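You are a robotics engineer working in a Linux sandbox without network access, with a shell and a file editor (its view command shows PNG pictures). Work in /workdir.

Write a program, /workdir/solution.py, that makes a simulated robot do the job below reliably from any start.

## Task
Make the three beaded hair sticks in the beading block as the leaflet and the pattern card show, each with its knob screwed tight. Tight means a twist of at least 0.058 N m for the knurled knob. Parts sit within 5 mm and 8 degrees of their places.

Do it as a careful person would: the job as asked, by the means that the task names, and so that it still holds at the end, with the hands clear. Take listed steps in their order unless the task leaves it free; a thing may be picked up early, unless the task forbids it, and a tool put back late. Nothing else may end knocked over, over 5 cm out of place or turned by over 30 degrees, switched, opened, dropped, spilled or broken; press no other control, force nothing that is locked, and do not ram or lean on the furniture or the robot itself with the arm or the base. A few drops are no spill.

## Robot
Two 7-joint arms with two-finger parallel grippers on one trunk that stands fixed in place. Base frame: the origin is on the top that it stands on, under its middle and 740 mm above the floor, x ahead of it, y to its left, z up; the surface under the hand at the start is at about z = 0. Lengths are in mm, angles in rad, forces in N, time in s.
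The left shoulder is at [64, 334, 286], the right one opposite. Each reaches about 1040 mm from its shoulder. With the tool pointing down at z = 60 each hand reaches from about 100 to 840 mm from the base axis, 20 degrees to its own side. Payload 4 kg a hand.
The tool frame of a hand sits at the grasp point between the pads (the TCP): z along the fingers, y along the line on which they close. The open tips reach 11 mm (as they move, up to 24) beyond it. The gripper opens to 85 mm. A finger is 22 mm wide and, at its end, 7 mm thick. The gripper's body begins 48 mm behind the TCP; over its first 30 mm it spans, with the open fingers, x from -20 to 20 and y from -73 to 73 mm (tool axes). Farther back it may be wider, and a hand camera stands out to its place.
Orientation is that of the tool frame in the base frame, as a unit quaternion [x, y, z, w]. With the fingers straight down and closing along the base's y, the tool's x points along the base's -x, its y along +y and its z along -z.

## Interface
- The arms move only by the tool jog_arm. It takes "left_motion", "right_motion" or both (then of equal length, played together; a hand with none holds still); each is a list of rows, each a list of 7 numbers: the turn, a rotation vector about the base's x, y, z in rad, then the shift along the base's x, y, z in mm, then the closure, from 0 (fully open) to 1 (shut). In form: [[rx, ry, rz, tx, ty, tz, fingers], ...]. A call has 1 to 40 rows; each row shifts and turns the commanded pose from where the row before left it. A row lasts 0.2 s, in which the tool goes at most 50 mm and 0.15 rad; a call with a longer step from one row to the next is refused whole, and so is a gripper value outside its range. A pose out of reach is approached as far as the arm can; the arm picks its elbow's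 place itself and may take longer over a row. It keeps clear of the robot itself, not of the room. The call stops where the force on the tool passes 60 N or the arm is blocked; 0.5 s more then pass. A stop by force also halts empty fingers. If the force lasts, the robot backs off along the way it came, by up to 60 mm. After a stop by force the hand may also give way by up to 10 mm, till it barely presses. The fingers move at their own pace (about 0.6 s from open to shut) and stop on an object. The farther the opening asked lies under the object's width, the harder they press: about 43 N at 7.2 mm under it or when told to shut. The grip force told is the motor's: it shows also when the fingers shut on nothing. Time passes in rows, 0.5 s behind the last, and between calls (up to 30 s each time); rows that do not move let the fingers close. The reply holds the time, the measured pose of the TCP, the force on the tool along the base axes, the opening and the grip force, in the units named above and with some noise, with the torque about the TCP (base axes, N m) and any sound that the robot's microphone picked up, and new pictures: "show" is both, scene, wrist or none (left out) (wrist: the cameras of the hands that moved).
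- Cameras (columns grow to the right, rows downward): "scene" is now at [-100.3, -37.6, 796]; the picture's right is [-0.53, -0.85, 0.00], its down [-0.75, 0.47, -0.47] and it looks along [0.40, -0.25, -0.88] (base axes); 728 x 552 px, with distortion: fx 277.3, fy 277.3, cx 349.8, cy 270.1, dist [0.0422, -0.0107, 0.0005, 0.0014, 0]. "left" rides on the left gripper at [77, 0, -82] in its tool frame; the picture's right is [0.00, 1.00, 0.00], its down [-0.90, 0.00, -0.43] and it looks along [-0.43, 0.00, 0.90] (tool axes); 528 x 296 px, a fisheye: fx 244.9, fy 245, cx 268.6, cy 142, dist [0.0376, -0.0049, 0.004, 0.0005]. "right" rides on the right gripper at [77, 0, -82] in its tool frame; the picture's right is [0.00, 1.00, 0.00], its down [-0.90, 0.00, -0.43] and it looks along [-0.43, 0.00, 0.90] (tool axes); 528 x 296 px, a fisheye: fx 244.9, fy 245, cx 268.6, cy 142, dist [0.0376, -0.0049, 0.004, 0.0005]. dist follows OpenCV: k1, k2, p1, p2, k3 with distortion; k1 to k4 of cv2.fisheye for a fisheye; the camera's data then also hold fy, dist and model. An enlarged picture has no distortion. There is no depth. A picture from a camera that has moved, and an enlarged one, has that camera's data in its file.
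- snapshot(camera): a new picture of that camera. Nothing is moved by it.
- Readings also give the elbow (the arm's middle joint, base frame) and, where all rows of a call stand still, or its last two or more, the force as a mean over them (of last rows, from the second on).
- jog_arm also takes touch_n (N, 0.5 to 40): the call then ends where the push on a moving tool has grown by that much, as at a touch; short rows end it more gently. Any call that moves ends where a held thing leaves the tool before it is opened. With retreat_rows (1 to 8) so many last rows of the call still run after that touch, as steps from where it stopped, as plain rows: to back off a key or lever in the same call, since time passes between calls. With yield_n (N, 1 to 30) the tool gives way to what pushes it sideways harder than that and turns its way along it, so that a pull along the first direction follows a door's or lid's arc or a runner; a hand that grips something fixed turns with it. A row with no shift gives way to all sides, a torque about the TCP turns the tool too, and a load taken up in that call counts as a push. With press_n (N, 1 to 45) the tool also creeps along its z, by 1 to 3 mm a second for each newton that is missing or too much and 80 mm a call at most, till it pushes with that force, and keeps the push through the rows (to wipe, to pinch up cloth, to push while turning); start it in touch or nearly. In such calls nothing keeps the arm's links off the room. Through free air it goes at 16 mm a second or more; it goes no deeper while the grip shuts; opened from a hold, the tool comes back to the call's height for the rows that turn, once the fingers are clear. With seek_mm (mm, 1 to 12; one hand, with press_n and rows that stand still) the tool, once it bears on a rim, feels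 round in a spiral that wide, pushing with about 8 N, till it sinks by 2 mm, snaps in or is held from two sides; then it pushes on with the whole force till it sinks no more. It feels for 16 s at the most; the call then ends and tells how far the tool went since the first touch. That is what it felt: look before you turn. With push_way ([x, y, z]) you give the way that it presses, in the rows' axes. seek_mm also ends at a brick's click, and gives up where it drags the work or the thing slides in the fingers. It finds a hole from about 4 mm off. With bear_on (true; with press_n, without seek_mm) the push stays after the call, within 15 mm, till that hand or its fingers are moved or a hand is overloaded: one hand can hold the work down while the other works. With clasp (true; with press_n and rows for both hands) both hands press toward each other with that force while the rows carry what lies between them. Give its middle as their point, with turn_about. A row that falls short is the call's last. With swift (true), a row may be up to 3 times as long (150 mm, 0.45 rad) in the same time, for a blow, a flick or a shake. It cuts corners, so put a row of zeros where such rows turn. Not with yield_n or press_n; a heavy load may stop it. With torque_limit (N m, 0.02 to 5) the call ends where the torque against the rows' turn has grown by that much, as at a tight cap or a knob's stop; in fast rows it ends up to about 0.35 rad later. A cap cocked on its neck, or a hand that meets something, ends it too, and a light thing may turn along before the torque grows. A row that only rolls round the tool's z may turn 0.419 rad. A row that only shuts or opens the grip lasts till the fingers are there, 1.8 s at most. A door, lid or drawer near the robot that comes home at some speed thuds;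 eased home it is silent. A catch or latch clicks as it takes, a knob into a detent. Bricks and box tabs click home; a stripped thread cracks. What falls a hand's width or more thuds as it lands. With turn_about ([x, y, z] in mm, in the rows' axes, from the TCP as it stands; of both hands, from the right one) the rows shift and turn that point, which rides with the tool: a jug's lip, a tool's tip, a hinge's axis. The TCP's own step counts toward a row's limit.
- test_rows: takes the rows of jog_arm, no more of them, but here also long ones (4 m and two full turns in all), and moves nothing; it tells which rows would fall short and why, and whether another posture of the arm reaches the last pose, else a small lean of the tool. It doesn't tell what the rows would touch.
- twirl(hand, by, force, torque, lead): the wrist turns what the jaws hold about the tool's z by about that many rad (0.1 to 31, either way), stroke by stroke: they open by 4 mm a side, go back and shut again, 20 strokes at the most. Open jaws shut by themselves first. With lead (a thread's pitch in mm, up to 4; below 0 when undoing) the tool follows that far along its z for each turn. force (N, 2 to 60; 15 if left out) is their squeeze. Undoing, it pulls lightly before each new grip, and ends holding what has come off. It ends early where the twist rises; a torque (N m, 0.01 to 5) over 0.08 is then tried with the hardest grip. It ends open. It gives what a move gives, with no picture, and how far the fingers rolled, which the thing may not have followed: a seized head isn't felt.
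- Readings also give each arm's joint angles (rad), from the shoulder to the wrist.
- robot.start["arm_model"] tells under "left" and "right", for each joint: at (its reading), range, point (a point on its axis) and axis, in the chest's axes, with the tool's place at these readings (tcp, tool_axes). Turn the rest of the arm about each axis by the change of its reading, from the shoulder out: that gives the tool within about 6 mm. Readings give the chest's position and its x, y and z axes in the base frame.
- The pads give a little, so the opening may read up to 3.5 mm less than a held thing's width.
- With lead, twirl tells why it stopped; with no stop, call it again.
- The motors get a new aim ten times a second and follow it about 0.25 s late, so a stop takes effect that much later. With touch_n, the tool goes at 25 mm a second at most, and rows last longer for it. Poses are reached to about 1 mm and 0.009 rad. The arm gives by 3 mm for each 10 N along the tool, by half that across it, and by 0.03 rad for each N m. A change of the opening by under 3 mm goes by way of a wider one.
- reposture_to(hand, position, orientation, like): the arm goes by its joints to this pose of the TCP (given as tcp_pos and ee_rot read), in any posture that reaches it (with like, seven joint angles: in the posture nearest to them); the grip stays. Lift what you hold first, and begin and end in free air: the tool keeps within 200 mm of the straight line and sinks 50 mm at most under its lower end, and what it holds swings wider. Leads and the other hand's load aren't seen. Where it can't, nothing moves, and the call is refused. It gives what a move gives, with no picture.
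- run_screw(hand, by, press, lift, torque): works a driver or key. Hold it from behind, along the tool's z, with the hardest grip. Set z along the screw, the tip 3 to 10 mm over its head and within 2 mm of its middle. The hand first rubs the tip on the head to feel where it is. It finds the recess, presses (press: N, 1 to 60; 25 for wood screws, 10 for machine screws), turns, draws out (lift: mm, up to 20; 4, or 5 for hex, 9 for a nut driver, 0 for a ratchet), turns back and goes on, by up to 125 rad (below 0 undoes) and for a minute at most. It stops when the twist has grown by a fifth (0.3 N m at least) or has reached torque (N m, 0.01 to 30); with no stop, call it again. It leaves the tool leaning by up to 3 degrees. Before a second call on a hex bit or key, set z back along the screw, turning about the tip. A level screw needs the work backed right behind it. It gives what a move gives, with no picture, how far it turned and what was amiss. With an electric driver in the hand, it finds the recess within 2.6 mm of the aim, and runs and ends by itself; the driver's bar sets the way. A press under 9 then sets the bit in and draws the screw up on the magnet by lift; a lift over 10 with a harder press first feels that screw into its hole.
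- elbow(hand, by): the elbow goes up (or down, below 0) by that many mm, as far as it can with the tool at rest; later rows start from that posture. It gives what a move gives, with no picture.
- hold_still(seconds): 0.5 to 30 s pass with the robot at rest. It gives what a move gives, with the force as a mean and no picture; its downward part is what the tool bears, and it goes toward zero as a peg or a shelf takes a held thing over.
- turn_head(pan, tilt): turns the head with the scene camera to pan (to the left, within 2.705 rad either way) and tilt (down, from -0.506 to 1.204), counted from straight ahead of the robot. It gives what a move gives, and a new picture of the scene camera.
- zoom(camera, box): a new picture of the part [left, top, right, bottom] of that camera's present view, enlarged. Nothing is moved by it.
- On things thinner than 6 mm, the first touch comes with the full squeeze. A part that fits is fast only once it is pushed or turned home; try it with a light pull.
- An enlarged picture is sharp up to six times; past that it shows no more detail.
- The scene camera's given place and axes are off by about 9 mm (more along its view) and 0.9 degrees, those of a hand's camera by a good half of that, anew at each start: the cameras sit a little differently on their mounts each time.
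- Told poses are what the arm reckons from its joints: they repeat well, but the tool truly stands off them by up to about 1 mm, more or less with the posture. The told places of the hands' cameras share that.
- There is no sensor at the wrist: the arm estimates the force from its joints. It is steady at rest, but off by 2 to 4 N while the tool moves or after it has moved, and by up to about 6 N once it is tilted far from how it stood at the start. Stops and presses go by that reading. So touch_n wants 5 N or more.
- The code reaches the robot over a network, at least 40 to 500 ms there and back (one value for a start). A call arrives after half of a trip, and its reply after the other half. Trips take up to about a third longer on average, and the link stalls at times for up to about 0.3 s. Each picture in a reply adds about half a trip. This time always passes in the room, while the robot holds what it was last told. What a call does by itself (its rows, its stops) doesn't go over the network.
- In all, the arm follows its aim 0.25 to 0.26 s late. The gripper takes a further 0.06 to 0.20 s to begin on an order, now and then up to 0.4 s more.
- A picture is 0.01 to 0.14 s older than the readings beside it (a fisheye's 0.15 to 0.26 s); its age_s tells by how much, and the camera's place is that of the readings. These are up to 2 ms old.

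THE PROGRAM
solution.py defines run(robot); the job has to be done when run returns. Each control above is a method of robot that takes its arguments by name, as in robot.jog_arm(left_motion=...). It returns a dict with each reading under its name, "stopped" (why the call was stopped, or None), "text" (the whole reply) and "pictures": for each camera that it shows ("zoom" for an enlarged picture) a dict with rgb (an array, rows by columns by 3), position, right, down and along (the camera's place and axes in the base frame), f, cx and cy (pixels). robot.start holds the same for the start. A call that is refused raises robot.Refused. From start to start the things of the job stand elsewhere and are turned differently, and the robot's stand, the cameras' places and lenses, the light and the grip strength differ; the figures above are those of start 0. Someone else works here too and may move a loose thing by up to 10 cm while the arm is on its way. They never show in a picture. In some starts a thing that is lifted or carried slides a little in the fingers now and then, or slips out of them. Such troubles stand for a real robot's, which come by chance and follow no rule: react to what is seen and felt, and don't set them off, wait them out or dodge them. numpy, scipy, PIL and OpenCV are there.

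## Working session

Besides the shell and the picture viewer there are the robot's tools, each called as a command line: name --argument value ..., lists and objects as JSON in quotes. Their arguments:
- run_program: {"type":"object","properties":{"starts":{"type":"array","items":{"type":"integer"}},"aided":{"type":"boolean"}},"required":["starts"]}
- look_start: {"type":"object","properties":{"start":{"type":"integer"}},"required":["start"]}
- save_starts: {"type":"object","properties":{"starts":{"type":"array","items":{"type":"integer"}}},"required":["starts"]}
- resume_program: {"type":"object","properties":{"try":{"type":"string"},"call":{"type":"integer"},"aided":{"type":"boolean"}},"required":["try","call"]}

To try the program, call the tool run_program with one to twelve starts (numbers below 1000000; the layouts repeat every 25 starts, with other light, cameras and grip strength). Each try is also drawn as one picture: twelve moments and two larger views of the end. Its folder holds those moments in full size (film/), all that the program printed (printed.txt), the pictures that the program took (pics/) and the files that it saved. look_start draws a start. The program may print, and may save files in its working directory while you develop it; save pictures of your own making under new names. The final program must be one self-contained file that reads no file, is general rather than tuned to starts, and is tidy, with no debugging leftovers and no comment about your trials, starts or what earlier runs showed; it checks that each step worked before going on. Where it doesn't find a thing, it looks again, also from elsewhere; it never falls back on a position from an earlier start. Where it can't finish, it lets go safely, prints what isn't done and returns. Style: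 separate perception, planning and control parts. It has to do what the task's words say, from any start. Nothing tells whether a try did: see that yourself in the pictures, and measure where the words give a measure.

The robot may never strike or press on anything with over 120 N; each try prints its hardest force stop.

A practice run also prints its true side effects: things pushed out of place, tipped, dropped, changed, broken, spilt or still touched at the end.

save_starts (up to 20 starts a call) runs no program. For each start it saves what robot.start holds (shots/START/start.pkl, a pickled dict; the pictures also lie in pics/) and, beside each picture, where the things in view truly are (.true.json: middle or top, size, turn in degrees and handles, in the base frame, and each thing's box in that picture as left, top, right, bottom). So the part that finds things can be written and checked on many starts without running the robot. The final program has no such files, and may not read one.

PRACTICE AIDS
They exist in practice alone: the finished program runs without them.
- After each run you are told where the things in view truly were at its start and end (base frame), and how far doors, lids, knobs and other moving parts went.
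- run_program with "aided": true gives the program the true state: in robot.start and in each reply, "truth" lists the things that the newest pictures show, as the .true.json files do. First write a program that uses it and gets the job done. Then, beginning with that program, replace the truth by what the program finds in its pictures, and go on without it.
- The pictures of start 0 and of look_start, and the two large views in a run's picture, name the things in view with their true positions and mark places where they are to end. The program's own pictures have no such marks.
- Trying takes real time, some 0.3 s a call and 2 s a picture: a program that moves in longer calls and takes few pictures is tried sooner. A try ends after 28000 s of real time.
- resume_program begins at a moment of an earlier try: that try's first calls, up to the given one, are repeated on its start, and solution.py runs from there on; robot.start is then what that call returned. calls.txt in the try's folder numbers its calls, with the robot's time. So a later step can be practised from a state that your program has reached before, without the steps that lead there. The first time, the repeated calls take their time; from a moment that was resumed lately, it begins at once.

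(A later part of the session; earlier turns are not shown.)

```bash
cd /workdir; ls; ls dev dev/src; wc -l dev/src/*.py; cat dev/mk.sh; cat dev/src/00_head.py
```

```text
dev
pics
runs
shots
solution.py
start0
dev:
base.py
cal12.pkl
cal16.pkl
cal17.pkl
cal6.pkl
cam.py
dist.png
e1.py
e10.py
e11.py
e12.py
e13.py
e14.py
e15.py
e2.py
e3.py
e4.py
e5.py
e6.py
e6b.py
e7.py
e8.py
e9.py
kin.py
kinlib.py
leaf.png
lib.py
m.png
m1.png
m2.png
mk.sh
mont.py
src
start0.py
t1.py
t2.py
t3.py
t4.py
t5.py
t6.py
t7.py
t8.py
t9.py
t_cal.py
t_cal2.py
t_leaf.py
tmp.py

dev/src:
00_head.py
10_view.py
11_bench.py
12_parts.py
13_model.py
20_planning.py
21_moves.py
30_control.py
40_survey.py
41_job.py
42_build.py
  221 dev/src/00_head.py
  229 dev/src/10_view.py
  253 dev/src/11_bench.py
  245 dev/src/12_parts.py
   74 dev/src/13_model.py
  251 dev/src/20_planning.py
  192 dev/src/21_moves.py
  229 dev/src/30_control.py
  131 dev/src/40_survey.py
  209 dev/src/41_job.py
  158 dev/src/42_build.py
 2192 total
#!/bin/bash
cd /workdir; cat "$@" > solution.py
"""Make three beaded hair sticks in the beading block.

The left hand stands the sticks in the block and holds each one while its knob is screwed
on; the right hand threads the beads and turns the knobs.  Lengths are in mm, angles in
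rad and places in the robot's base frame.  A pose is a 4 x 4 matrix.
"""
import functools
import heapq
import itertools
import math
import time
from dataclasses import dataclass, field

import cv2
import numpy as np
from scipy.optimize import least_squares, minimize
from scipy.spatial.transform import Rotation


class Trouble(Exception):
    """A step did not work."""


# ======================================================================================
# Geometry
# ======================================================================================

UP = np.array([0.0, 0.0, 1.0])
deg = math.radians
norm = np.linalg.norm
inverse = np.linalg.inv


def unit(vectors):
    return vectors / np.maximum(norm(vectors, axis=-1, keepdims=True), 1e-9)


def wrap(angle, period=2 * math.pi):
    return (angle + period / 2) % period - period / 2


def heading(angle):
    return np.array([math.cos(angle), math.sin(angle), 0.0])


def azimuth(vector):
    return math.atan2(vector[1], vector[0])


def at_height(point, z):
    return np.array([point[0], point[1], z])


def apart(a, b):
    """Distance of two points as seen from above."""
    return math.hypot(a[0] - b[0], a[1] - b[1])


def frame(place, x=(1.0, 0.0, 0.0), z=UP):
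    """The pose at `place` with the given z axis, and its x axis nearest to `x`."""
    z = unit(np.asarray(z, float))
    y = unit(np.cross(z, x))
    result = np.eye(4)
    result[:3] = np.column_stack([np.cross(y, z), y, z, place])
    return result


def moved(pose, shift=(0.0, 0.0, 0.0), turn=(0.0, 0.0, 0.0)):
    """`pose`, shifted and turned about its own origin; both are given in the outer axes."""
    result = pose.copy()
    result[:3, :3] = Rotation.from_rotvec(turn).as_matrix() @ pose[:3, :3]
    result[:3, 3] += shift
    return result


def step_between(start, end):
    """The shift and the turn that take one pose to another."""
    turn = Rotation.from_matrix(end[:3, :3] @ start[:3, :3].T).as_rotvec()
    return end[:3, 3] - start[:3, 3], turn


def carry(pose, points):
    """Points of a pose's own frame in the outer frame."""
    return np.asarray(points, float) @ pose[:3, :3].T + pose[:3, 3]


def tool_pose(place, facing, lean=0.0):
    """Fingers down, camera towards the azimuth `facing`; `lean` swings the fingers that way."""
    side = heading(facing)
    return frame(place, side * math.cos(lean) + UP * math.sin(lean),
                 side * math.sin(lean) - UP * math.cos(lean))


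def between(start, end, shift_step, turn_step):
    """Even steps on the straight way from one pose to another, without the first."""
    shift, turn = step_between(start, end)
    count = max(1, math.ceil(norm(shift) / shift_step), math.ceil(norm(turn) / turn_step))
    return [moved(start, shift * k / count, turn * k / count) for k in range(1, count + 1)]


def backed(pose, distance):
    """A tool pose drawn back along its fingers."""
    return moved(pose, -distance * pose[:3, 2])


def tilt_of(pose):
    return math.acos(min(1.0, max(-1.0, pose[2, 2])))


class Box:
    """A box about a pose, grown all round by `pad`.  With thin sides it is a rod."""

    def __init__(self, pose, half, pad=0.0):
        self.pose, self.half, self.pad = pose, np.asarray(half, float), pad
        extent = np.abs(pose[:3, :3]) @ self.half + pad
        self.low, self.high = pose[:3, 3] - extent, pose[:3, 3] + extent

    @classmethod
    def spanning(cls, pose, low, high, pad=0.0):
        low, high = np.asarray(low, float), np.asarray(high, float)
        return cls(pose @ frame((low + high) / 2), np.abs(high - low) / 2, pad)

    @classmethod
    def rod(cls, start, end, radius):
        axis = np.subtract(end, start)
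        across = np.eye(3)[np.argmin(np.abs(axis))]
        return cls(frame(np.add(start, end) / 2, across, axis), (0, 0, norm(axis) / 2), radius)

    def distance(self, points):
        out = np.abs((points - self.pose[:3, 3]) @ self.pose[:3, :3]) - self.half
        return norm(np.maximum(out, 0), axis=-1) + np.minimum(out.max(axis=-1), 0) - self.pad

    def balls(self, spacing):
        """Rows of x, y, z and radius that fill the box."""
        ticks = [np.linspace(-h, h, math.ceil(2 * h / spacing) + 1) for h in self.half]
        centres = carry(self.pose, list(itertools.product(*ticks)))
        return np.column_stack([centres, np.full(len(centres), self.pad)])


# ======================================================================================
# The kit
# ======================================================================================

class Shape:
    """A turned or faceted body about its z axis, kept as short pieces of its edges.

    `profile` lists (radius, height) from the bottom up.  Each piece has a middle, a span
    and the normals of the two faces that meet in it; a smooth piece shows only where it
    is on the outline.
    """
    ROUND = 24

    def __init__(self, profile, sides=ROUND, bore=0.0):
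        self.sides, self.height = sides, profile[-1][1] - profile[0][1]
        self.radius = max(radius for radius, _ in profile)
        self.is_round = sides == self.ROUND
        self.width = 2 * self.radius * (1 if self.is_round else math.cos(math.pi / sides))
        self.pitch = 2 * math.pi / sides
        self.has_top = not bore
        rings = [self._ring(radius, z, sides) for radius, z in profile]
        bands = [unit(np.cross(np.roll(low, -1, 0) - low, high - low))
                 for low, high in zip(rings, rings[1:])]
        faces = [np.tile(-UP, (sides, 1)), *bands, np.tile(UP, (sides, 1))]
        edges = [(ring, np.roll(ring, -1, 0), below, above, False)
                 for ring, below, above in zip(rings, faces, faces[1:])]
        edges += [(low, high, np.roll(band, 1, 0), band, self.is_round)
                  for low, high, band in zip(rings, rings[1:], bands)]
        for way in (-1, 1) if bore else ():
            rim = self._ring(bore / 2, way * self.height / 2, self.ROUND)
            face = np.tile(way * UP, (self.ROUND, 1))
            edges.append((rim, np.roll(rim, -1, 0), face, face, False))
        pieces = []
        for start, end, one, other, smooth in edges:
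            count = math.ceil(norm(end[0] - start[0]) / 2)
            span = (end - start) / count
            smooth = smooth | (np.sum(one * other, axis=1) > 0.9) & (one is not other)
            pieces += [(start + (k + 0.5) * span, span, one, other, smooth) for k in range(count)]
        self.middles, self.spans, self.one, self.other, self.smooth = (
            np.concatenate(column) for column in zip(*pieces))

    @staticmethod
    def _ring(radius, z, sides):
        angles = (np.arange(sides) + 0.5) * 2 * math.pi / sides
        return np.column_stack([radius * np.cos(angles), radius * np.sin(angles), np.full(sides, z)])

    def edges(self, pose, eye):
        """Middles, spans and weights of the pieces that show from `eye`."""
        sight = (eye - pose[:3, 3]) @ pose[:3, :3] - self.middles
        one, other = (np.einsum("ij,ij->i", sight, normals) > 0 for normals in (self.one, self.other))
        outline = one != other
        shown = outline | (one & ~self.smooth)
        return (carry(pose, self.middles[shown]), self.spans[shown] @ pose[:3, :3].T,
                np.where(outline[shown], 1.0, 0.8))


def chamfered(radius, height, chamfer):
    half = height / 2
    return [(radius - chamfer, -half), (radius, chamfer - half),
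            (radius, half - chamfer), (radius - chamfer, half)]


CUBE = Shape([(9.9, -7), (9.9, 7)], sides=4, bore=5.4)
HEXAGON = Shape([(9, -6), (9, 6)], sides=6, bore=5.4)
BARREL = Shape(chamfered(7.5, 14, 2), bore=5.4)
DISC = Shape(chamfered(9.55, 9, 1.2), bore=5.0)
KNOB = Shape([(7, -7.5), (7, -1.5), (6.7, 2), (6, 4.2), (4.8, 6), (3.1, 7.5)])
KIT = {"red": DISC, "white": DISC, "pink": BARREL, "purple": BARREL, "blue": CUBE,
       "teal": CUBE, "green": HEXAGON, "yellow": HEXAGON, "brass": KNOB}
BEADS_PER_STICK = 4

# A stick, measured along its axis from the middle of its collar.
POINT, COLLAR, TIP = -106.0, 6.0, 62.0
PIN_END = [(1.95, TIP - 1), (1.05, TIP)]
STICK = Shape([(0.8, POINT), (3.5, POINT + 14), (3.5, -COLLAR), (6, -COLLAR), (6, COLLAR),
               (2, COLLAR), *PIN_END])
THREAD_PITCH, THREAD_RUN = 0.7, 4.2
TIGHT = 0.058

BLOCK_SIZE = np.array([220.0, 44.0, 50.0])
HOLE_SPACING, HOLE_WIDTH, HOLE_DEPTH = 75.0, 8.0, 45.0
MAT_HEIGHT = 8.0
```

```bash
cd /workdir; cat dev/src/10_view.py dev/src/11_bench.py
```

```text
# ======================================================================================
# Perception
# ======================================================================================

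class Camera:
    """A lens at a told pose.  `seat`, shared by all pictures of one camera, corrects the pose."""

    def __init__(self, picture, seat, told=None):
        self.told = frame(picture["position"], picture["right"], picture["along"]) if told is None else told
        self.seat = seat
        self.focal = np.array([picture["f"], picture.get("fy", picture["f"])], float)
        self.centre = np.array([picture["cx"], picture["cy"]], float) - 0.5
        self.fisheye = picture.get("model") == "fisheye"
        self.dist = np.array(picture.get("dist", np.zeros(5)), float)
        self.size = np.array(picture["rgb"].shape[1::-1])

    @property
    def pose(self):
        return self.told @ self.seat

    @property
    def eye(self):
        return self.pose[:3, 3]

    def project(self, points):
        pose, k = self.pose, self.dist
        local = (np.asarray(points, float) - pose[:3, 3]) @ pose[:3, :3]
        flat, depth = local[..., :2], local[..., 2:]
        if self.fisheye:
            radius = np.maximum(norm(flat, axis=-1, keepdims=True), 1e-9)
            angle = np.arctan2(radius, depth)
            flat = flat * angle / radius * np.polyval([*k[::-1], 1], angle ** 2)
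        else:
            flat = flat / np.maximum(depth, 1.0)
            if k.any():
                square = np.minimum(np.sum(flat ** 2, axis=-1, keepdims=True), 4.0)
                skew = k[[3, 2]]
                flat = (flat * (np.polyval([k[4], k[1], k[0], 1], square) + 2 * (flat @ skew)[..., None])
                        + skew * square)
        return flat * self.focal + self.centre

    def rays(self, pixels):
        flat = ((np.asarray(pixels, float) - self.centre) / self.focal).reshape(-1, 1, 2)
        undo = cv2.fisheye.undistortPoints if self.fisheye else cv2.undistortPoints
        flat = undo(flat, np.eye(3), self.dist).reshape(np.shape(pixels))
        return unit(np.concatenate([flat, np.ones_like(flat[..., :1])], -1) @ self.pose[:3, :3].T)

    def on_level(self, pixels, z):
        rays = self.rays(pixels)
        return self.eye + rays * (z - self.eye[2]) / np.minimum(rays[..., 2:], -1e-3)

    def shows(self, points, border=0):
        pixels = self.project(points)
        return np.all((pixels >= border) & (pixels <= self.size - 1 - border), axis=-1)

    def scale(self, point):
        """Pixels to the mm at a point."""
        return norm(self.project(point + self.pose[:3, 0]) - self.project(point))


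class View(Camera):
    """A picture, freed of its colour cast."""

    def __init__(self, picture, seat):
        super().__init__(picture, seat)
        rgb = picture["rgb"].astype(np.float32) / 255
        some = rgb[::3, ::3].reshape(-1, 3)
        pale = some[(some.min(1) > 0.8 * some.max(1)) & (some.max(1) > 0.4) & (some.max(1) < 0.98)]
        if len(pale) > 200:
            white = pale[pale.sum(1) >= np.median(pale.sum(1))].mean(0)
            rgb *= white.mean() / white
        self.rgb = rgb
        self._edges = {}

    def sample(self, points):
        """The colours at a grid of points; black where the picture does not reach."""
        return cv2.remap(self.rgb, self.project(points).astype(np.float32), None, cv2.INTER_LINEAR)

    def edges(self, blur, spread=0.0):
        """How clearly an edge runs through each pixel, as a vector at twice the edge's angle."""
        key = round(max(blur, 0.8), 1), round(spread, 1)
        if key not in self._edges:
            if spread:
                self._edges[key] = cv2.GaussianBlur(self.edges(blur), (0, 0), spread)
            else:
                tones = np.log(cv2.GaussianBlur(self.rgb, (0, 0), key[0]) + 0.08)
                tones = 2 * tones - tones.mean(2, keepdims=True)
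                across, down = (cv2.Sobel(tones, -1, *order) * key[0] / 8 for order in ((1, 0), (0, 1)))
                xx, yy, xy = (np.sum(a * b, 2) for a, b in ((across, across), (down, down), (across, down)))
                strength = np.sqrt(xx + yy) + 1e-6
                half = 0.02 + 3 * np.median(strength)
                self._edges[key] = np.dstack([yy - xx, -2 * xy]) / (strength * (strength + half))[..., None]
        return self._edges[key]


def grid(pose, x_range, y_range, step):
    """Points in rows on the xy plane of a pose."""
    x, y = np.meshgrid(np.arange(*x_range, step), np.arange(*y_range, step))
    return carry(pose, np.dstack([x, y, np.zeros_like(x)]))


def smooth(image, sigma):
    return cv2.GaussianBlur(image.astype(np.float32), (0, 0), sigma)


def hsv(rgb):
    """Hue in degrees, saturation and value."""
    return cv2.split(cv2.cvtColor(rgb, cv2.COLOR_RGB2HSV))


def peaks(score, least, spacing):
    """Rows and columns of the local maxima above `least`, highest first."""
    around = cv2.dilate(score, np.ones((2 * spacing + 1,) * 2, np.uint8))
    found = np.argwhere((score >= around) & (score > least))
    return [tuple(at) for at in found[np.argsort(-score[tuple(found.T)])]]


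def blobs(mask):
    """Rows and columns of each connected patch of a mask."""
    count, labels, boxes, _ = cv2.connectedComponentsWithStats(mask.astype(np.uint8), connectivity=4)
    for label in range(1, count):
        left, top, width, height, area = boxes[label]
        if area >= 6:
            rows, columns = np.nonzero(labels[top:top + height, left:left + width] == label)
            yield rows + top, columns + left


def ring_kernel(inner, outer, step):
    ticks = np.arange(-math.ceil(outer / step), math.ceil(outer / step) + 1) * step
    radius = np.hypot(*np.meshgrid(ticks, ticks))
    kernel = ((radius >= inner) & (radius <= outer)).astype(np.float32)
    return kernel / kernel.sum()


def meeting_point(eyes, rays):
    """The point nearest to all rays; the last but one axis counts the rays."""
    across = np.eye(3) - rays[..., :, None] * rays[..., None, :]
    pull = (across @ np.asarray(eyes)[..., None]).sum(-3)
    return np.linalg.solve(across.sum(-3) + 1e-9 * np.eye(3), pull)[..., 0]


# ---- Fitting a known shape to the edges in pictures ----------------------------------

def edge_match(shape, pose, view, edges, shifts=np.zeros((1, 2))):
    """For each shift in the picture: the edge length that is found, and the length looked for."""
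    middles, spans, weights = shape.edges(pose, view.eye)
    start, end = view.project([middles - spans / 2, middles + spans / 2])
    x, y = (end - start).T
    length = np.hypot(x, y) + 1e-9
    weights = weights * length / view.scale(pose[:3, 3])
    way = np.column_stack([x * x - y * y, 2 * x * y]) * (weights / length ** 2)[:, None]
    pixels = ((start + end) / 2 + shifts[:, None]).astype(np.float32)
    inside = np.all((pixels[0] >= 0) & (pixels[0] < view.size), axis=1)
    found = cv2.remap(edges, pixels, None, cv2.INTER_LINEAR)
    return np.einsum("sij,ij->s", found, way), weights[inside].sum()


@dataclass
class Fit:
    shape: Shape
    pose: np.ndarray
    found: float
    sought: float

    @property
    def evidence(self):
        """Edges that show speak for the pose, and those that are missing against it."""
        return self.found - 0.25 * self.sought

    @property
    def quality(self):
        return self.found / max(self.sought, 1.0)

    @property
    def place(self):
        return self.pose[:3, 3]


def sweep(shape, pose, view, reach, at=(0.0, 0.0, 0.0)):
    """The best fit among level shifts of a pose by up to `reach`; `at` is the point that counts."""
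    point = carry(pose, at)
    scale = view.scale(point)
    ticks = np.arange(-reach, reach + 0.01, 0.5)
    shifts = np.array([(x, y) for x in ticks for y in ticks if math.hypot(x, y) <= reach]) * scale
    shifts = shifts[np.argsort(norm(shifts, axis=1))]
    found, sought = edge_match(shape, pose, view, view.edges(0.2 * scale, 0.3 * scale), shifts)
    best = np.argmax(found)
    shift = view.on_level(view.project(point) + shifts[best], point[2]) - point
    return Fit(shape, moved(pose, shift), found[best], sought)


def refine(shape, pose, views, freedoms, stiffness=0.0):
    """The best fit near a pose.

    Each freedom is a shift and a turn of about the size to try; `stiffness` is the evidence
    that one such step has to bring.
    """
    freedoms = np.array([np.concatenate(freedom) for freedom in freedoms], float)
    maps = [view.edges(0.2 * view.scale(pose[:3, 3])) for view in views]

    def fit_at(steps):
        change = steps @ freedoms
        trial = moved(pose, change[:3], change[3:])
        found, sought = zip(*(edge_match(shape, trial, *pair) for pair in zip(views, maps)))
        return Fit(shape, trial, float(np.sum(found)), sum(sought))

    count = len(freedoms)
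    best = minimize(lambda steps: stiffness * steps @ steps - fit_at(steps).evidence, np.zeros(count),
                    method="Nelder-Mead",
                    options={"initial_simplex": np.vstack([np.zeros(count), np.eye(count)]),
                             "xatol": 0.04, "fatol": 0.02})
    return fit_at(best.x)


def sliding(*directions):
    return [(0.5 * np.asarray(direction), np.zeros(3)) for direction in directions]


def turning(*axes, by=0.06):
    return [(np.zeros(3), by * np.asarray(axis)) for axis in axes]


def best_of(fits):
    return max(fits, key=lambda fit: fit.evidence)


LEVEL = sliding((1, 0, 0), (0, 1, 0))


# ---- The block, and the seat of a hand's camera --------------------------------------

def find_holes(view, centre, reach):
    """The block's holes within `reach` of a place: three dark spots in a row on wood."""
    step = 1.5
    points = grid(frame(at_height(centre, BLOCK_SIZE[2])), (-reach, reach), (-reach, reach), step)
    rgb = view.sample(points)
    hue, saturation, value = hsv(rgb)
    wood = (hue > 12) & (hue < 50) & (saturation > 0.3) & (value > 0.15)
    ring = ring_kernel(8, 14, step)
    darker = 1 - smooth(value, 1.5 / step) / (cv2.filter2D(value, -1, ring) + 0.01)
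    darker *= cv2.filter2D(wood.astype(np.float32), -1, ring) > 0.9
    spots = peaks(darker, 0.12, 8)[:60]
    rows = [(min(darker[a], darker[b], darker[c]), a, b, c)
            for a, c in itertools.combinations(spots, 2)
            if abs(apart(points[a], points[c]) - 2 * HOLE_SPACING) < 9
            for b in spots if apart(points[b], (points[a] + points[c]) / 2) < 4]
    if not rows:
        return None
    holes = [points[at] for at in max(rows)[1:]]
    return np.array(holes if norm(holes[0]) < norm(holes[2]) else holes[::-1])


def hole_ray(view, guess):
    """The direction, in the camera's own axes, of the hole near `guess`."""
    step = 0.2
    points = grid(frame(guess), (-16, 16), (-16, 16), step)
    if not view.shows(points[::20, ::20], border=2).all():
        return None
    red = smooth(view.sample(points)[..., 0], 1)
    light, dark = np.median(red), np.percentile(red, 2)
    for patch in blobs(red < (light + dark) / 2) if dark < 0.6 * light else ():
        width = 2 * step * math.sqrt(len(patch[0]) / math.pi)
        if abs(width - HOLE_WIDTH) < 2 and np.ptp(patch, axis=1).max() * step < HOLE_WIDTH + 3:
            return view.rays(view.project(points[patch].mean(0))) @ view.pose[:3, :3]
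    return None


def calibrate(views, holes):
    """Set the seat of the views' camera so that all see the holes alike; give the holes."""
    sights = [(view.told, k, ray) for view in views for k in range(3)
              for ray in [hole_ray(view, holes[k])] if ray is not None]
    if len(sights) < 10:
        return None

    def seat_of(x):
        return moved(np.eye(4), x[:3], x[3:6] / 100)

    def misses(x):
        seat, found = seat_of(x), x[6:].reshape(3, 3)
        seen = [carry(inverse(told @ seat), found[k]) for told, k, _ in sights]
        off = [(point - ray * (point @ ray))[:2] / 0.2 for point, (_, _, ray) in zip(seen, sights)]
        return np.concatenate([*off, x[:3] / 4, x[3:6] / 0.7, (found[:, 2] - BLOCK_SIZE[2]) / 0.4])

    best = least_squares(misses, np.concatenate([np.zeros(6), holes.ravel()]), loss="soft_l1")
    if np.median(np.abs(best.fun)) > 1.5:
        return None
    views[0].seat[:] = seat_of(best.x)
    return best.x[6:].reshape(3, 3)


def block_frame(holes):
    """On the table under the middle hole, with x along the row of holes."""
    return frame(at_height(holes.mean(0), 0), holes[2] - holes[0])


def numbered_from_first(views, holes):
    """Whether the numerals, read from the side of the block that bears them, start at holes[0]."""
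    block = block_frame(holes)
    ink = {}
    for side in (-1, 1):
        face = block @ frame((0, side * BLOCK_SIZE[1] / 2, 0), z=(0, -1, 0))
        points = grid(face, (-100, 100), (12, 42), 1)
        outward = side * block[:3, 1]
        view = max((view for view in views if view.shows(points[::5, ::5]).all()), default=None,
                   key=lambda view: unit(view.eye - face[:3, 3]) @ outward)
        value = smooth(hsv(view.sample(points))[2], 0.7) if view else np.ones(points.shape[:2])
        marks = np.max(1 - value / (np.median(value, axis=1, keepdims=True) + 0.01), axis=0)
        ink[side] = np.median([marks[100 + at - 8:100 + at + 8].max() for at in (-75, 0, 75)])
    return ink[-1] >= ink[1]


# ---- The leaflet and the card --------------------------------------------------------

@dataclass
class Board:
    """A printed board that leans back: x runs along its foot, y up its face, z out of it."""
    pose: np.ndarray
    width: float
    length: float

    def box(self):
        return Box.spanning(self.pose, (0, 0, -120), (self.width, self.length, 0), pad=6)


def print_cloud(views):
    """Printed marks that two views share, as points in space."""
    sift = cv2.SIFT_create(contrastThreshold=0.015)
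    marks = []
    for view in views:
        grey = cv2.cvtColor(np.uint8(np.clip(view.rgb, 0, 1) * 255), cv2.COLOR_RGB2GRAY)
        found, looks = sift.detectAndCompute(cv2.resize(grey, None, fx=2, fy=2), None)
        if len(found) > 1:
            marks.append((view, view.rays(np.array([mark.pt for mark in found]) / 2 - 0.25), looks))
    cloud = [np.zeros((0, 3))]
    for (one, rays, looks), (other, other_rays, other_looks) in itertools.combinations(marks, 2):
        pairs = [(first.queryIdx, first.trainIdx)
                 for first, second in cv2.BFMatcher().knnMatch(looks, other_looks, 2)
                 if first.distance < 0.8 * second.distance]
        if pairs:
            both = np.stack([rays[[a for a, _ in pairs]], other_rays[[b for _, b in pairs]]], 1)
            points = meeting_point([one.eye, other.eye], both)
            miss = norm(np.cross(points - one.eye, both[:, 0]), axis=1)
            cloud.append(points[(miss < 3) & (norm(np.cross(both[:, 0], both[:, 1]), axis=1) > 0.15)])
    return np.concatenate(cloud)


def find_boards(views):
    """The leaning planes that the print lies on."""
    cloud = print_cloud(views)
    cloud = cloud[(cloud[:, 2] > 10) & (cloud[:, 2] < 320)]
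    chance, boards = np.random.default_rng(0), []
    while len(cloud) >= 20 and len(boards) < 2:
        a, b, c = cloud[chance.integers(len(cloud), size=(3, 3000))]
        normals = unit(np.cross(b - a, c - a))
        leaning = np.abs(np.abs(normals[:, 2]) - 0.5) < 0.2
        near = np.abs(cloud @ normals.T - np.sum(a * normals, axis=1)) < 4
        on = near[:, np.argmax(near.sum(0) * leaning)]
        if on.sum() < 20:
            break
        for _ in range(3):
            on = main_run(cloud, on)
            middle = cloud[on].mean(0)
            normal = np.linalg.svd(cloud[on] - middle, full_matrices=False)[2][2]
            on = np.abs((cloud - middle) @ normal) < 4
        normal *= np.sign(normal[2])
        plane = frame(middle, np.cross(UP, normal), normal)
        x, y, _ = carry(inverse(plane), cloud[main_run(cloud, on)]).T
        foot = -middle[2] / plane[2, 1]
        boards.append(Board(plane @ frame((x.min() - 30, foot, 0)), np.ptp(x) + 60, y.max() + 15 - foot))
        cloud = cloud[boards[-1].box().distance(cloud) > 15]
    return [Board(board.pose, board.width, max(other.length for other in boards)) for board in boards]


def main_run(cloud, chosen):
    """Of the chosen points, the largest group that has no wide gap in it."""
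    points = cloud[chosen]
    along = points[:, :2] @ np.linalg.svd(points[:, :2] - points[:, :2].mean(0), full_matrices=False)[2][0]
    order = np.argsort(along)
    run = max(np.split(order, np.nonzero(np.diff(along[order]) > 70)[0] + 1), key=len)
    return np.isin(np.arange(len(cloud)), np.nonzero(chosen)[0][run])


HUES = {"red": 6, "brass": 42, "yellow": 50, "green": 106, "teal": 180, "blue": 225,
        "purple": 265, "pink": 335}
GOLDEN = ("brass", "yellow")


def hue_name(hue):
    return min(HUES, key=lambda name: abs(wrap(hue - HUES[name], 360)))


def colour_of(pixels):
    """The kit's colour that most of these pixels have, or None."""
    hue, saturation, value = (channel.ravel() for channel in hsv(pixels.reshape(1, -1, 3)))
    coloured = (saturation > 0.3) & (value > 0.1)
    if coloured.mean() > 0.3:
        return hue_name(np.median(wrap(hue[coloured] - 140, 360)) + 140)
    return "white" if np.median(value) > 0.3 else None


def read_pattern(rgb):
    """The beads of each stick, bottom up, on a square-on picture of the card (1 mm a pixel)."""
    _, saturation, value = hsv(rgb)
    cover = ((saturation > 0.35) & (value > 0.3)).sum(0) > 70
    columns = [run for is_column, run in runs(cover) if is_column and 25 < len(run) < 70]
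    pattern = []
    for column in columns:
        middle = column[len(column) // 2]
        rows = [colour_of(row) for row in rgb[:, middle - 12:middle + 13]]
        bands = [(colour, len(run)) for colour, run in runs(rows) if len(run) >= 6]
        brass = [k for k, (colour, _) in enumerate(bands) if colour == "brass"]
        between = bands[brass[0]:brass[-1]] if brass else []
        pattern.append(tuple(colour for colour, height in between if colour != "brass" and height > 15))
    complete = len(pattern) == 3 and all(len(beads) == BEADS_PER_STICK and None not in beads for beads in pattern)
    return tuple(pattern) if complete else None


def runs(values):
    for value, run in itertools.groupby(range(len(values)), key=values.__getitem__):
        yield value, list(run)


def find_pattern(views, boards):
    """The pattern as most views of the card have it.  Their brightest blend is free of the fingers."""
    readings = []
    for board in boards:
        points = grid(board.pose, (0, board.width), (0, board.length), 1)
        pictures = np.array([view.sample(points) for view in views])
        blend = np.take_along_axis(pictures, pictures.max(3, keepdims=True).argmax(0)[None], 0)[0]
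        readings += filter(None, map(read_pattern, [*pictures, blend]))
    return max(readings, key=readings.count, default=None)


# ---- The mat -------------------------------------------------------------------------

@dataclass
class Mat:
    box: Box
    pegs: list

    def inside(self, point):
        """How far a place lies inside the mat's edge; below 0 outside."""
        return np.min(self.box.half[:2] - np.abs(carry(inverse(self.box.pose), point)[:2]))

    def inward(self, point):
        local = carry(inverse(self.box.pose), point)[:2]
        axis = np.argmin(self.box.half[:2] - np.abs(local))
        return -np.sign(local[axis]) * self.box.pose[:3, axis]


def find_mat(views, area):
    """The grey-blue rectangle within a grid of points, and the rows of pegs on it."""
    points = area + MAT_HEIGHT * UP
    pictures = np.array([view.sample(points) for view in views])
    blueness = np.log(pictures + 0.02) @ (-1, -0.3, 1)
    blueness = np.ma.median(np.ma.array(blueness, mask=pictures.max(3) < 0.25), axis=0)
    mask = np.uint8(smooth((blueness - np.ma.median(blueness)).filled(0), 1) > 0.12)
    mask = cv2.morphologyEx(mask, cv2.MORPH_OPEN, np.ones((17, 17), np.uint8))
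    patch = max(blobs(mask), key=lambda patch: len(patch[0]), default=None)
    if patch is None:
        return None
    centre, size, angle = cv2.minAreaRect(points[patch][:, :2].astype(np.float32))
    if min(size) < 80:
        return None
    box = Box(frame((*centre, MAT_HEIGHT / 2), heading(deg(angle))), np.array([*size, MAT_HEIGHT]) / 2 + (1, 1, 0))
    return Mat(box, find_pegs(views, box))


def find_pegs(views, box):
    """The pegs stand in a square grid, so those that show also tell of the ones beside a bead."""
    top, half = moved(box.pose, (MAT_HEIGHT / 2 + 2) * UP), box.half[:2]
    points = grid(top, (-half[0], half[0]), (-half[1], half[1]), 1)
    values = [hsv(view.sample(points))[2] for view in views]
    marks = np.median([np.abs(smooth(value, 1.5) / (smooth(value, 6) + 0.01) - 1) for value in values], axis=0)
    marks = smooth(marks, 2)
    grids = [np.array(list(itertools.product(*((np.arange(n) - (n - 1) / 2) * pitch for n in 2 * half // pitch + extra))))
             for pitch in range(30, 75) for extra in (0, 1)]
    best = max((pegs for pegs in grids if np.all(np.abs(pegs) < half - 8)),
               key=lambda pegs: np.percentile(marks[tuple(np.int32(pegs + half).T[::-1])], 35))
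    return [carry(top, (x, y, 0)) for x, y in best]
```

```bash
cd /workdir; cat dev/src/12_parts.py dev/src/13_model.py
```

```text
# ---- Beads and knobs -----------------------------------------------------------------

@dataclass(eq=False)
class Part:
    """A bead or knob on the table.  `fit` is its pose, once it has been seen from near by."""
    colour: str
    place: np.ndarray
    votes: int = 1
    fit: Fit = None

    @property
    def shape(self):
        return KIT[self.colour]

    @property
    def is_sure(self):
        """Marks on the pale table can pass for a white bead in a view or two."""
        return self.colour != "white" or self.votes > 2 or self.fit is not None

    def box(self):
        return Box.rod(self.place - UP, self.place + UP, self.shape.radius + (1 if self.fit else 2.5))


def alike(colour, other):
    return colour == other or (colour in GOLDEN and other in GOLDEN)


def in_plain_sight(eye, point, solids):
    way = point + np.linspace(0.01, 0.85, 60)[:, None] * (eye - point)
    return all(solid.distance(way).min() > 0 for solid in solids)


def coloured_spots(rgb, step):
    """Colour and pixels of each patch that has a part's size."""
    hue, saturation, value = hsv(smooth(rgb, 0.7))
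    for names in [GOLDEN] + [(name,) for name in HUES if name not in GOLDEN]:
        golden = names == GOLDEN
        off = np.abs(wrap(hue - np.mean([HUES[name] for name in names]), 360))
        mask = (off < (11 if golden else 15)) & (saturation > (0.42 if golden else 0.3)) & (value > 0.15)
        mask = cv2.morphologyEx(np.uint8(mask), cv2.MORPH_CLOSE, np.ones((3, 3), np.uint8))
        for patch in blobs(mask):
            sides = sorted(cv2.minAreaRect(np.float32(np.column_stack(patch) * step))[1])
            if 70 < len(patch[0]) * step ** 2 < 650 and sides[0] > 8 and sides[1] < 36:
                yield hue_name(np.median(hue[patch])) if golden else names[0], patch


def white_spots(rgb, step, on_mat):
    """A white bead shows as a dark hole in an evenly bright ring."""
    _, saturation, value = hsv(rgb)
    ring = ring_kernel(4.5, 7, step)
    level, tint = (cv2.filter2D(channel, -1, ring) for channel in (value, saturation))
    uneven = np.sqrt(np.maximum(cv2.filter2D(value ** 2, -1, ring) - level ** 2, 0))
    around = cv2.filter2D(value, -1, ring_kernel(13, 18, step))
    hole = (level - smooth(value, 1.2 / step) - uneven) / (level + 0.01)
    hole *= (tint < 0.22) & (level > 0.35) & (level > around * np.where(on_mat, 1.1, 0.92))
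    return [("white", ([row], [column])) for row, column in peaks(hole, 0.07, 8)]


def spot_parts(views, area, solids, mat):
    """The parts that the views show within a grid of points, best attested first."""
    points, step = area + 10 * UP, norm(area[0, 1] - area[0, 0])
    on_mat = mat.box.distance(area) < 1 if mat else False
    groups = []
    for view in views:
        rgb = view.sample(points)
        for colour, patch in [*coloured_spots(rgb, step), *white_spots(rgb, step, on_mat)]:
            point = points[patch].mean(0)
            if unit(view.eye - point)[2] < 0.6 or not in_plain_sight(view.eye, point, solids):
                continue
            top = (9 if colour == "white" else 7) + (MAT_HEIGHT if mat and mat.inside(point) > 0 else 0)
            point = view.on_level(view.project(point), top)
            group = next((group for group in groups
                          if alike(group[0][0], colour) and apart(group[0][1], point) < 13), None)
            if group is None:
                groups.append(group := [])
            group.append((colour, point))
    parts = []
    for group in sorted(groups, key=lambda group: (group[0][0] == "white", -len(group))):
        colours, places = zip(*group)
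        part = Part(max(colours, key=colours.count), np.median(places, axis=0), len(group))
        if all(apart(part.place, other.place) > 12 for other in parts):
            parts.append(part)
    return sorted(parts, key=lambda part: -part.votes)


def upright_poses(shape, place, floor):
    return [(frame(at_height(place, floor + shape.height / 2), heading(spin)), LEVEL + turning(UP))
            for spin in np.arange(0, shape.pitch - 0.1, 0.2)]


def resting_poses(shape, place, mat):
    """Each way that a part can rest at a place, with the freedoms that it then has."""
    depth = mat.inside(place) if mat else -100
    for floor in [0.0] * bool(depth < 3) + [MAT_HEIGHT] * bool(depth > -6):
        yield from upright_poses(shape, place, floor)
        for way in np.arange(0, math.pi * (2 if shape.has_top else 1), 0.2):
            yield frame(at_height(place, floor + shape.width / 2), UP, heading(way)), LEVEL + turning(UP)
    if -shape.radius - 3 < depth < 4:
        hinge = np.cross(mat.inward(place), UP)
        for slope in (0.35, 0.6, 0.85):
            height = shape.width / 2 * math.sin(slope) + shape.height / 2 * (math.cos(slope) - 1)
            for pose, _ in upright_poses(shape, place, height):
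                pose = moved(pose, turn=hinge * slope)
                yield pose, LEVEL + turning(hinge) + sliding(UP) + turning(pose[:3, 2]) * (not shape.is_round)


def locate(shape, guesses, views, reach):
    """The best fit to all views, from pairs of a rough pose and its freedoms."""
    rough = []
    for pose, freedoms in guesses:
        pose = sweep(shape, pose, views[-1], reach).pose
        rough.append((sum(sweep(shape, pose, view, 1).evidence for view in views), pose, freedoms))
    rough.sort(key=lambda entry: -entry[0])
    return best_of(refine(shape, pose, views, freedoms) for _, pose, freedoms in rough[:5])


def colour_at(view, place, radius):
    disc = grid(frame(place, view.pose[:3, 0], view.eye - place), (-radius, radius), (-radius, radius), 0.5)
    return colour_of(view.sample(disc))


def is_shown(fit, colour, view, radius=6.0):
    """Whether a view has both the edges and the colour of a fit."""
    return sweep(fit.shape, fit.pose, view, 1).quality > 0.24 and alike(colour, colour_at(view, fit.place, radius))


def measure_part(part, views, mat):
    """The part's colour and pose from close views, or None if it is not at its place."""
    fits = {colour: locate(KIT[colour], resting_poses(KIT[colour], part.place, mat), views,
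                           3 if part.fit else 8)
            for colour in KIT if alike(colour, part.colour)}
    colour = max(fits, key=lambda name: fits[name].evidence + 4 * (name == part.colour))
    return (colour, fits[colour]) if is_shown(fits[colour], colour, views[-1]) else None


def measure_held(shape, expected, tool, view):
    """A held part's pose in the tool's frame.  Between the pads it can only slide and swing."""
    pose, hinge = tool @ expected, tool[:3, 1]
    ahead = unit(np.cross(hinge, pose[:3, 2]))

    def fit_with(swings, freedoms):
        slides = [moved(pose, ahead * k, hinge * swing) for k in np.arange(-7, 7.1, 0.5) for swing in swings]
        rough = max(slides, key=lambda trial: sweep(shape, trial, view, 0).evidence - 0.5 * norm(trial - pose))
        return refine(shape, rough, [view], sliding(ahead, hinge) + freedoms, stiffness=0.3)

    straight, swung = fit_with([0], []), fit_with(np.arange(-0.3, 0.31, 0.1), turning(hinge))
    fit = swung if swung.quality > straight.quality + 0.06 else straight
    return Fit(shape, inverse(tool) @ fit.pose, fit.found, fit.sought)


# ---- Sticks --------------------------------------------------------------------------

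@dataclass(eq=False)
class Stick:
    """A lying stick.  Until it is seen from near by, its place is unsure along the line of sight."""
    pose: np.ndarray
    seen_from: np.ndarray

    def box(self):
        return stick_box(self.pose, 8)

    def is_near(self, other):
        return abs(self.pose[:3, 2] @ other.pose[:3, 2]) > 0.9 and other.box().distance(self.pose[:3, 3]) < 16

    def cradle(self):
        """The piece of the cradle under its shaft."""
        on_table = frame(at_height(self.pose[:3, 3], 0), UP, at_height(self.pose[:3, 2], 0))
        return Box.spanning(on_table, (0, -28, POINT), (24, 28, 0), pad=4)


def stick_box(pose, radius=COLLAR):
    return Box.rod(*carry(pose, [(0, 0, POINT), (0, 0, TIP)]), radius)


def line_strength(image, way, length, middles):
    """How far lines at `middles` pixels along `way` all stand out from both their sides."""
    def nearby(source, distance, direction):
        return np.roll(source, np.round(-distance * heading(direction)[:2]).astype(int), (1, 0))

    line = np.mean([nearby(image, k, way) for k in np.linspace(-length / 2, length / 2, 9)], axis=0)
    line -= np.maximum(nearby(line, 4, way + math.pi / 2), nearby(line, 4, way - math.pi / 2))
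    return np.min([nearby(line, middle, way) for middle in middles], axis=0)


def spot_sticks(view, area, solids):
    """The poses of the lying sticks, each a dark line that goes on as a golden one."""
    points, step = area + 14 * UP, norm(area[0, 1] - area[0, 0])
    hue, saturation, value = hsv(view.sample(points))
    dark = smooth(-np.log(value + 0.1) / 2, 0.6)
    gold = smooth(saturation * (np.abs(hue - 45) < 20) * (value > 0.2), 0.6)
    ways = np.arange(0, 2 * math.pi, deg(3))
    scores = np.array([np.minimum(line_strength(dark, way, 30 / step, np.array([-75, -48, -21]) / step),
                                  line_strength(gold, way, 24 / step, np.array([18, 50]) / step))
                       for way in ways])
    row = frame((0, 0, 0), area[0, 1] - area[0, 0])
    sticks = []
    for at in peaks(scores.max(0), 0.06, 4)[:12]:
        way = carry(row, heading(ways[scores[:, at[0], at[1]].argmax()]))
        stick = Stick(frame(points[at], UP, way), view.eye)
        if in_plain_sight(view.eye, points[at], solids) and not any(map(stick.is_near, sticks)):
            stick.pose = measure_stick(stick, [view])
            sticks += [stick] * (stick.pose is not None)
    return sticks


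def measure_stick(stick, views):
    """A lying stick's pose, in its cradle or on the table, or None if it is not there."""
    place, along = stick.pose[:3, 3], unit(at_height(stick.pose[:3, 2], 0))
    sight, across = place - stick.seen_from, np.cross(UP, along)
    guesses = []
    for height, slide, swing in itertools.product((20.0, COLLAR), (-4, 6, 16), np.arange(-0.06, 0.07, 0.03)):
        pose = moved(frame(place, UP, along), sight * (height - place[2]) / sight[2] + slide * along, swing * UP)
        guesses.append((pose, LEVEL + sliding(UP) + turning(UP, across, by=0.015)))
    fit = locate(STICK, guesses, views, 7)
    return fit.pose if is_shown(fit, "brass", views[-1], 3.5) else None


def measure_held_stick(expected, tool, views):
    """A held stick's pose in the tool's frame."""
    pose = tool @ expected
    along, hinge = pose[:3, 2], tool[:3, 1]
    across = np.cross(hinge, along)
    slides = [moved(pose, along * k + across * m, hinge * swing)
              for k in np.arange(-9, 9.1, 1.5) for m in (0, -3, 3) for swing in np.arange(-0.18, 0.19, 0.045)]
    slides.sort(key=lambda trial: norm(trial - pose) - sum(sweep(STICK, trial, view, 0).evidence for view in views))
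    freedoms = sliding(along, across, hinge) + turning(hinge, across, by=0.012)
    fit = best_of(refine(STICK, trial, views, freedoms, stiffness=0.3) for trial in [pose, *slides[:3]])
    return Fit(STICK, inverse(tool) @ fit.pose, fit.found, fit.sought)


def tip_height(hole):
    return hole[2] - HOLE_DEPTH + TIP - POINT


def measure_tip(view, hole, bare):
    """The tip of the stick that stands loosely in a hole, with `bare` mm of its pin showing."""
    pin = Shape([(radius, z - TIP) for radius, z in [(PIN_END[0][0], TIP - min(bare, 25)), *PIN_END]])
    place = at_height(hole, tip_height(hole))
    for reach in (8, 1.5):
        place = sweep(pin, frame(place, z=place - hole), view, reach).place
    fit = refine(pin, frame(place, z=place - hole), [view], LEVEL)
    golden = colour_at(view, fit.place - 3 * UP, 1.5) in GOLDEN
    return fit.place if fit.quality > 0.38 and golden else None


# ---- What is known of the bench ------------------------------------------------------

@dataclass(eq=False)
class Stack:
    """A hole of the block, and what has been built in it."""
    hole: np.ndarray
    wanted: tuple = ()
    standing: bool = False
    beads: int = 0
    tight: bool = False

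    @property
    def tip(self):
        return at_height(self.hole, tip_height(self.hole))

    @property
    def bare(self):
        """The length of pin above the beads."""
        return TIP - COLLAR - sum(KIT[colour].height for colour in self.wanted[:self.beads])

    def solids(self):
        """The stick is loose in its hole, so these leave room for its lean."""
        collar = self.tip - (TIP - COLLAR) * UP
        return [Box.rod(self.hole, collar, 8), Box.rod(collar, self.tip - 6 * UP, 15)] if self.standing else []


@dataclass
class Bench:
    block: np.ndarray
    stacks: list = field(default_factory=list)
    boards: list = field(default_factory=list)
    mat: Mat = None
    parts: list = field(default_factory=list)
    sticks: list = field(default_factory=list)
    cradle: list = field(default_factory=list)

    SPAN = (-450, 680), (-320, 300)

    def area(self, step):
        return grid(self.block, *self.SPAN, step)

    def pose(self, x, y, z, facing, lean=0):
        """A tool pose in the block's frame, with its angles in degrees."""
        return self.block @ tool_pose((x, y, z), deg(facing), deg(lean))

    def table(self):
        return Box.spanning(self.block, (-1500, -1500, -100), (1500, 1500, 0))

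    def tall_things(self, but=None):
        """What can hide a part.  Until both boards are found, all behind the block may be one."""
        half = BLOCK_SIZE * (0.5, 0.5, 0)
        solids = [Box.spanning(self.block, -half, half + BLOCK_SIZE[2] * UP, pad=0.5),
                  Box.spanning(self.block, (-half[0] - 22, -11, 0), (half[0] + 22, 11, 5), pad=2)]
        solids += [board.box() for board in self.boards]
        if len(self.boards) < 2:
            solids.append(Box.spanning(self.block, (-450, 130, 0), (700, 450, 280)))
        solids += [solid for stack in self.stacks if stack is not but for solid in stack.solids()]
        solids += [stick.box() for stick in self.sticks if stick is not but]
        return solids + ([] if but in self.sticks and self.in_cradle(but) else self.cradle)

    def in_cradle(self, stick):
        return any(box.distance(carry(stick.pose, (0, 0, POINT / 2))) < 0 for box in self.cradle)

    def obstacles(self, but=None):
        """All that a hand keeps clear of, other than the table and the mat."""
        pegs = [Box.rod(peg - 2 * UP, peg + 2 * UP, 2.5) for peg in (self.mat.pegs if self.mat else ())]
        parts = [part.box() for part in self.parts if part is not but and part.is_sure]
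        return self.tall_things(but) + pegs + parts

    def note(self, parts):
        """Add the parts that are not known yet."""
        self.parts += [part for part in parts if all(apart(part.place, known.place) > 14 for known in self.parts)]
```

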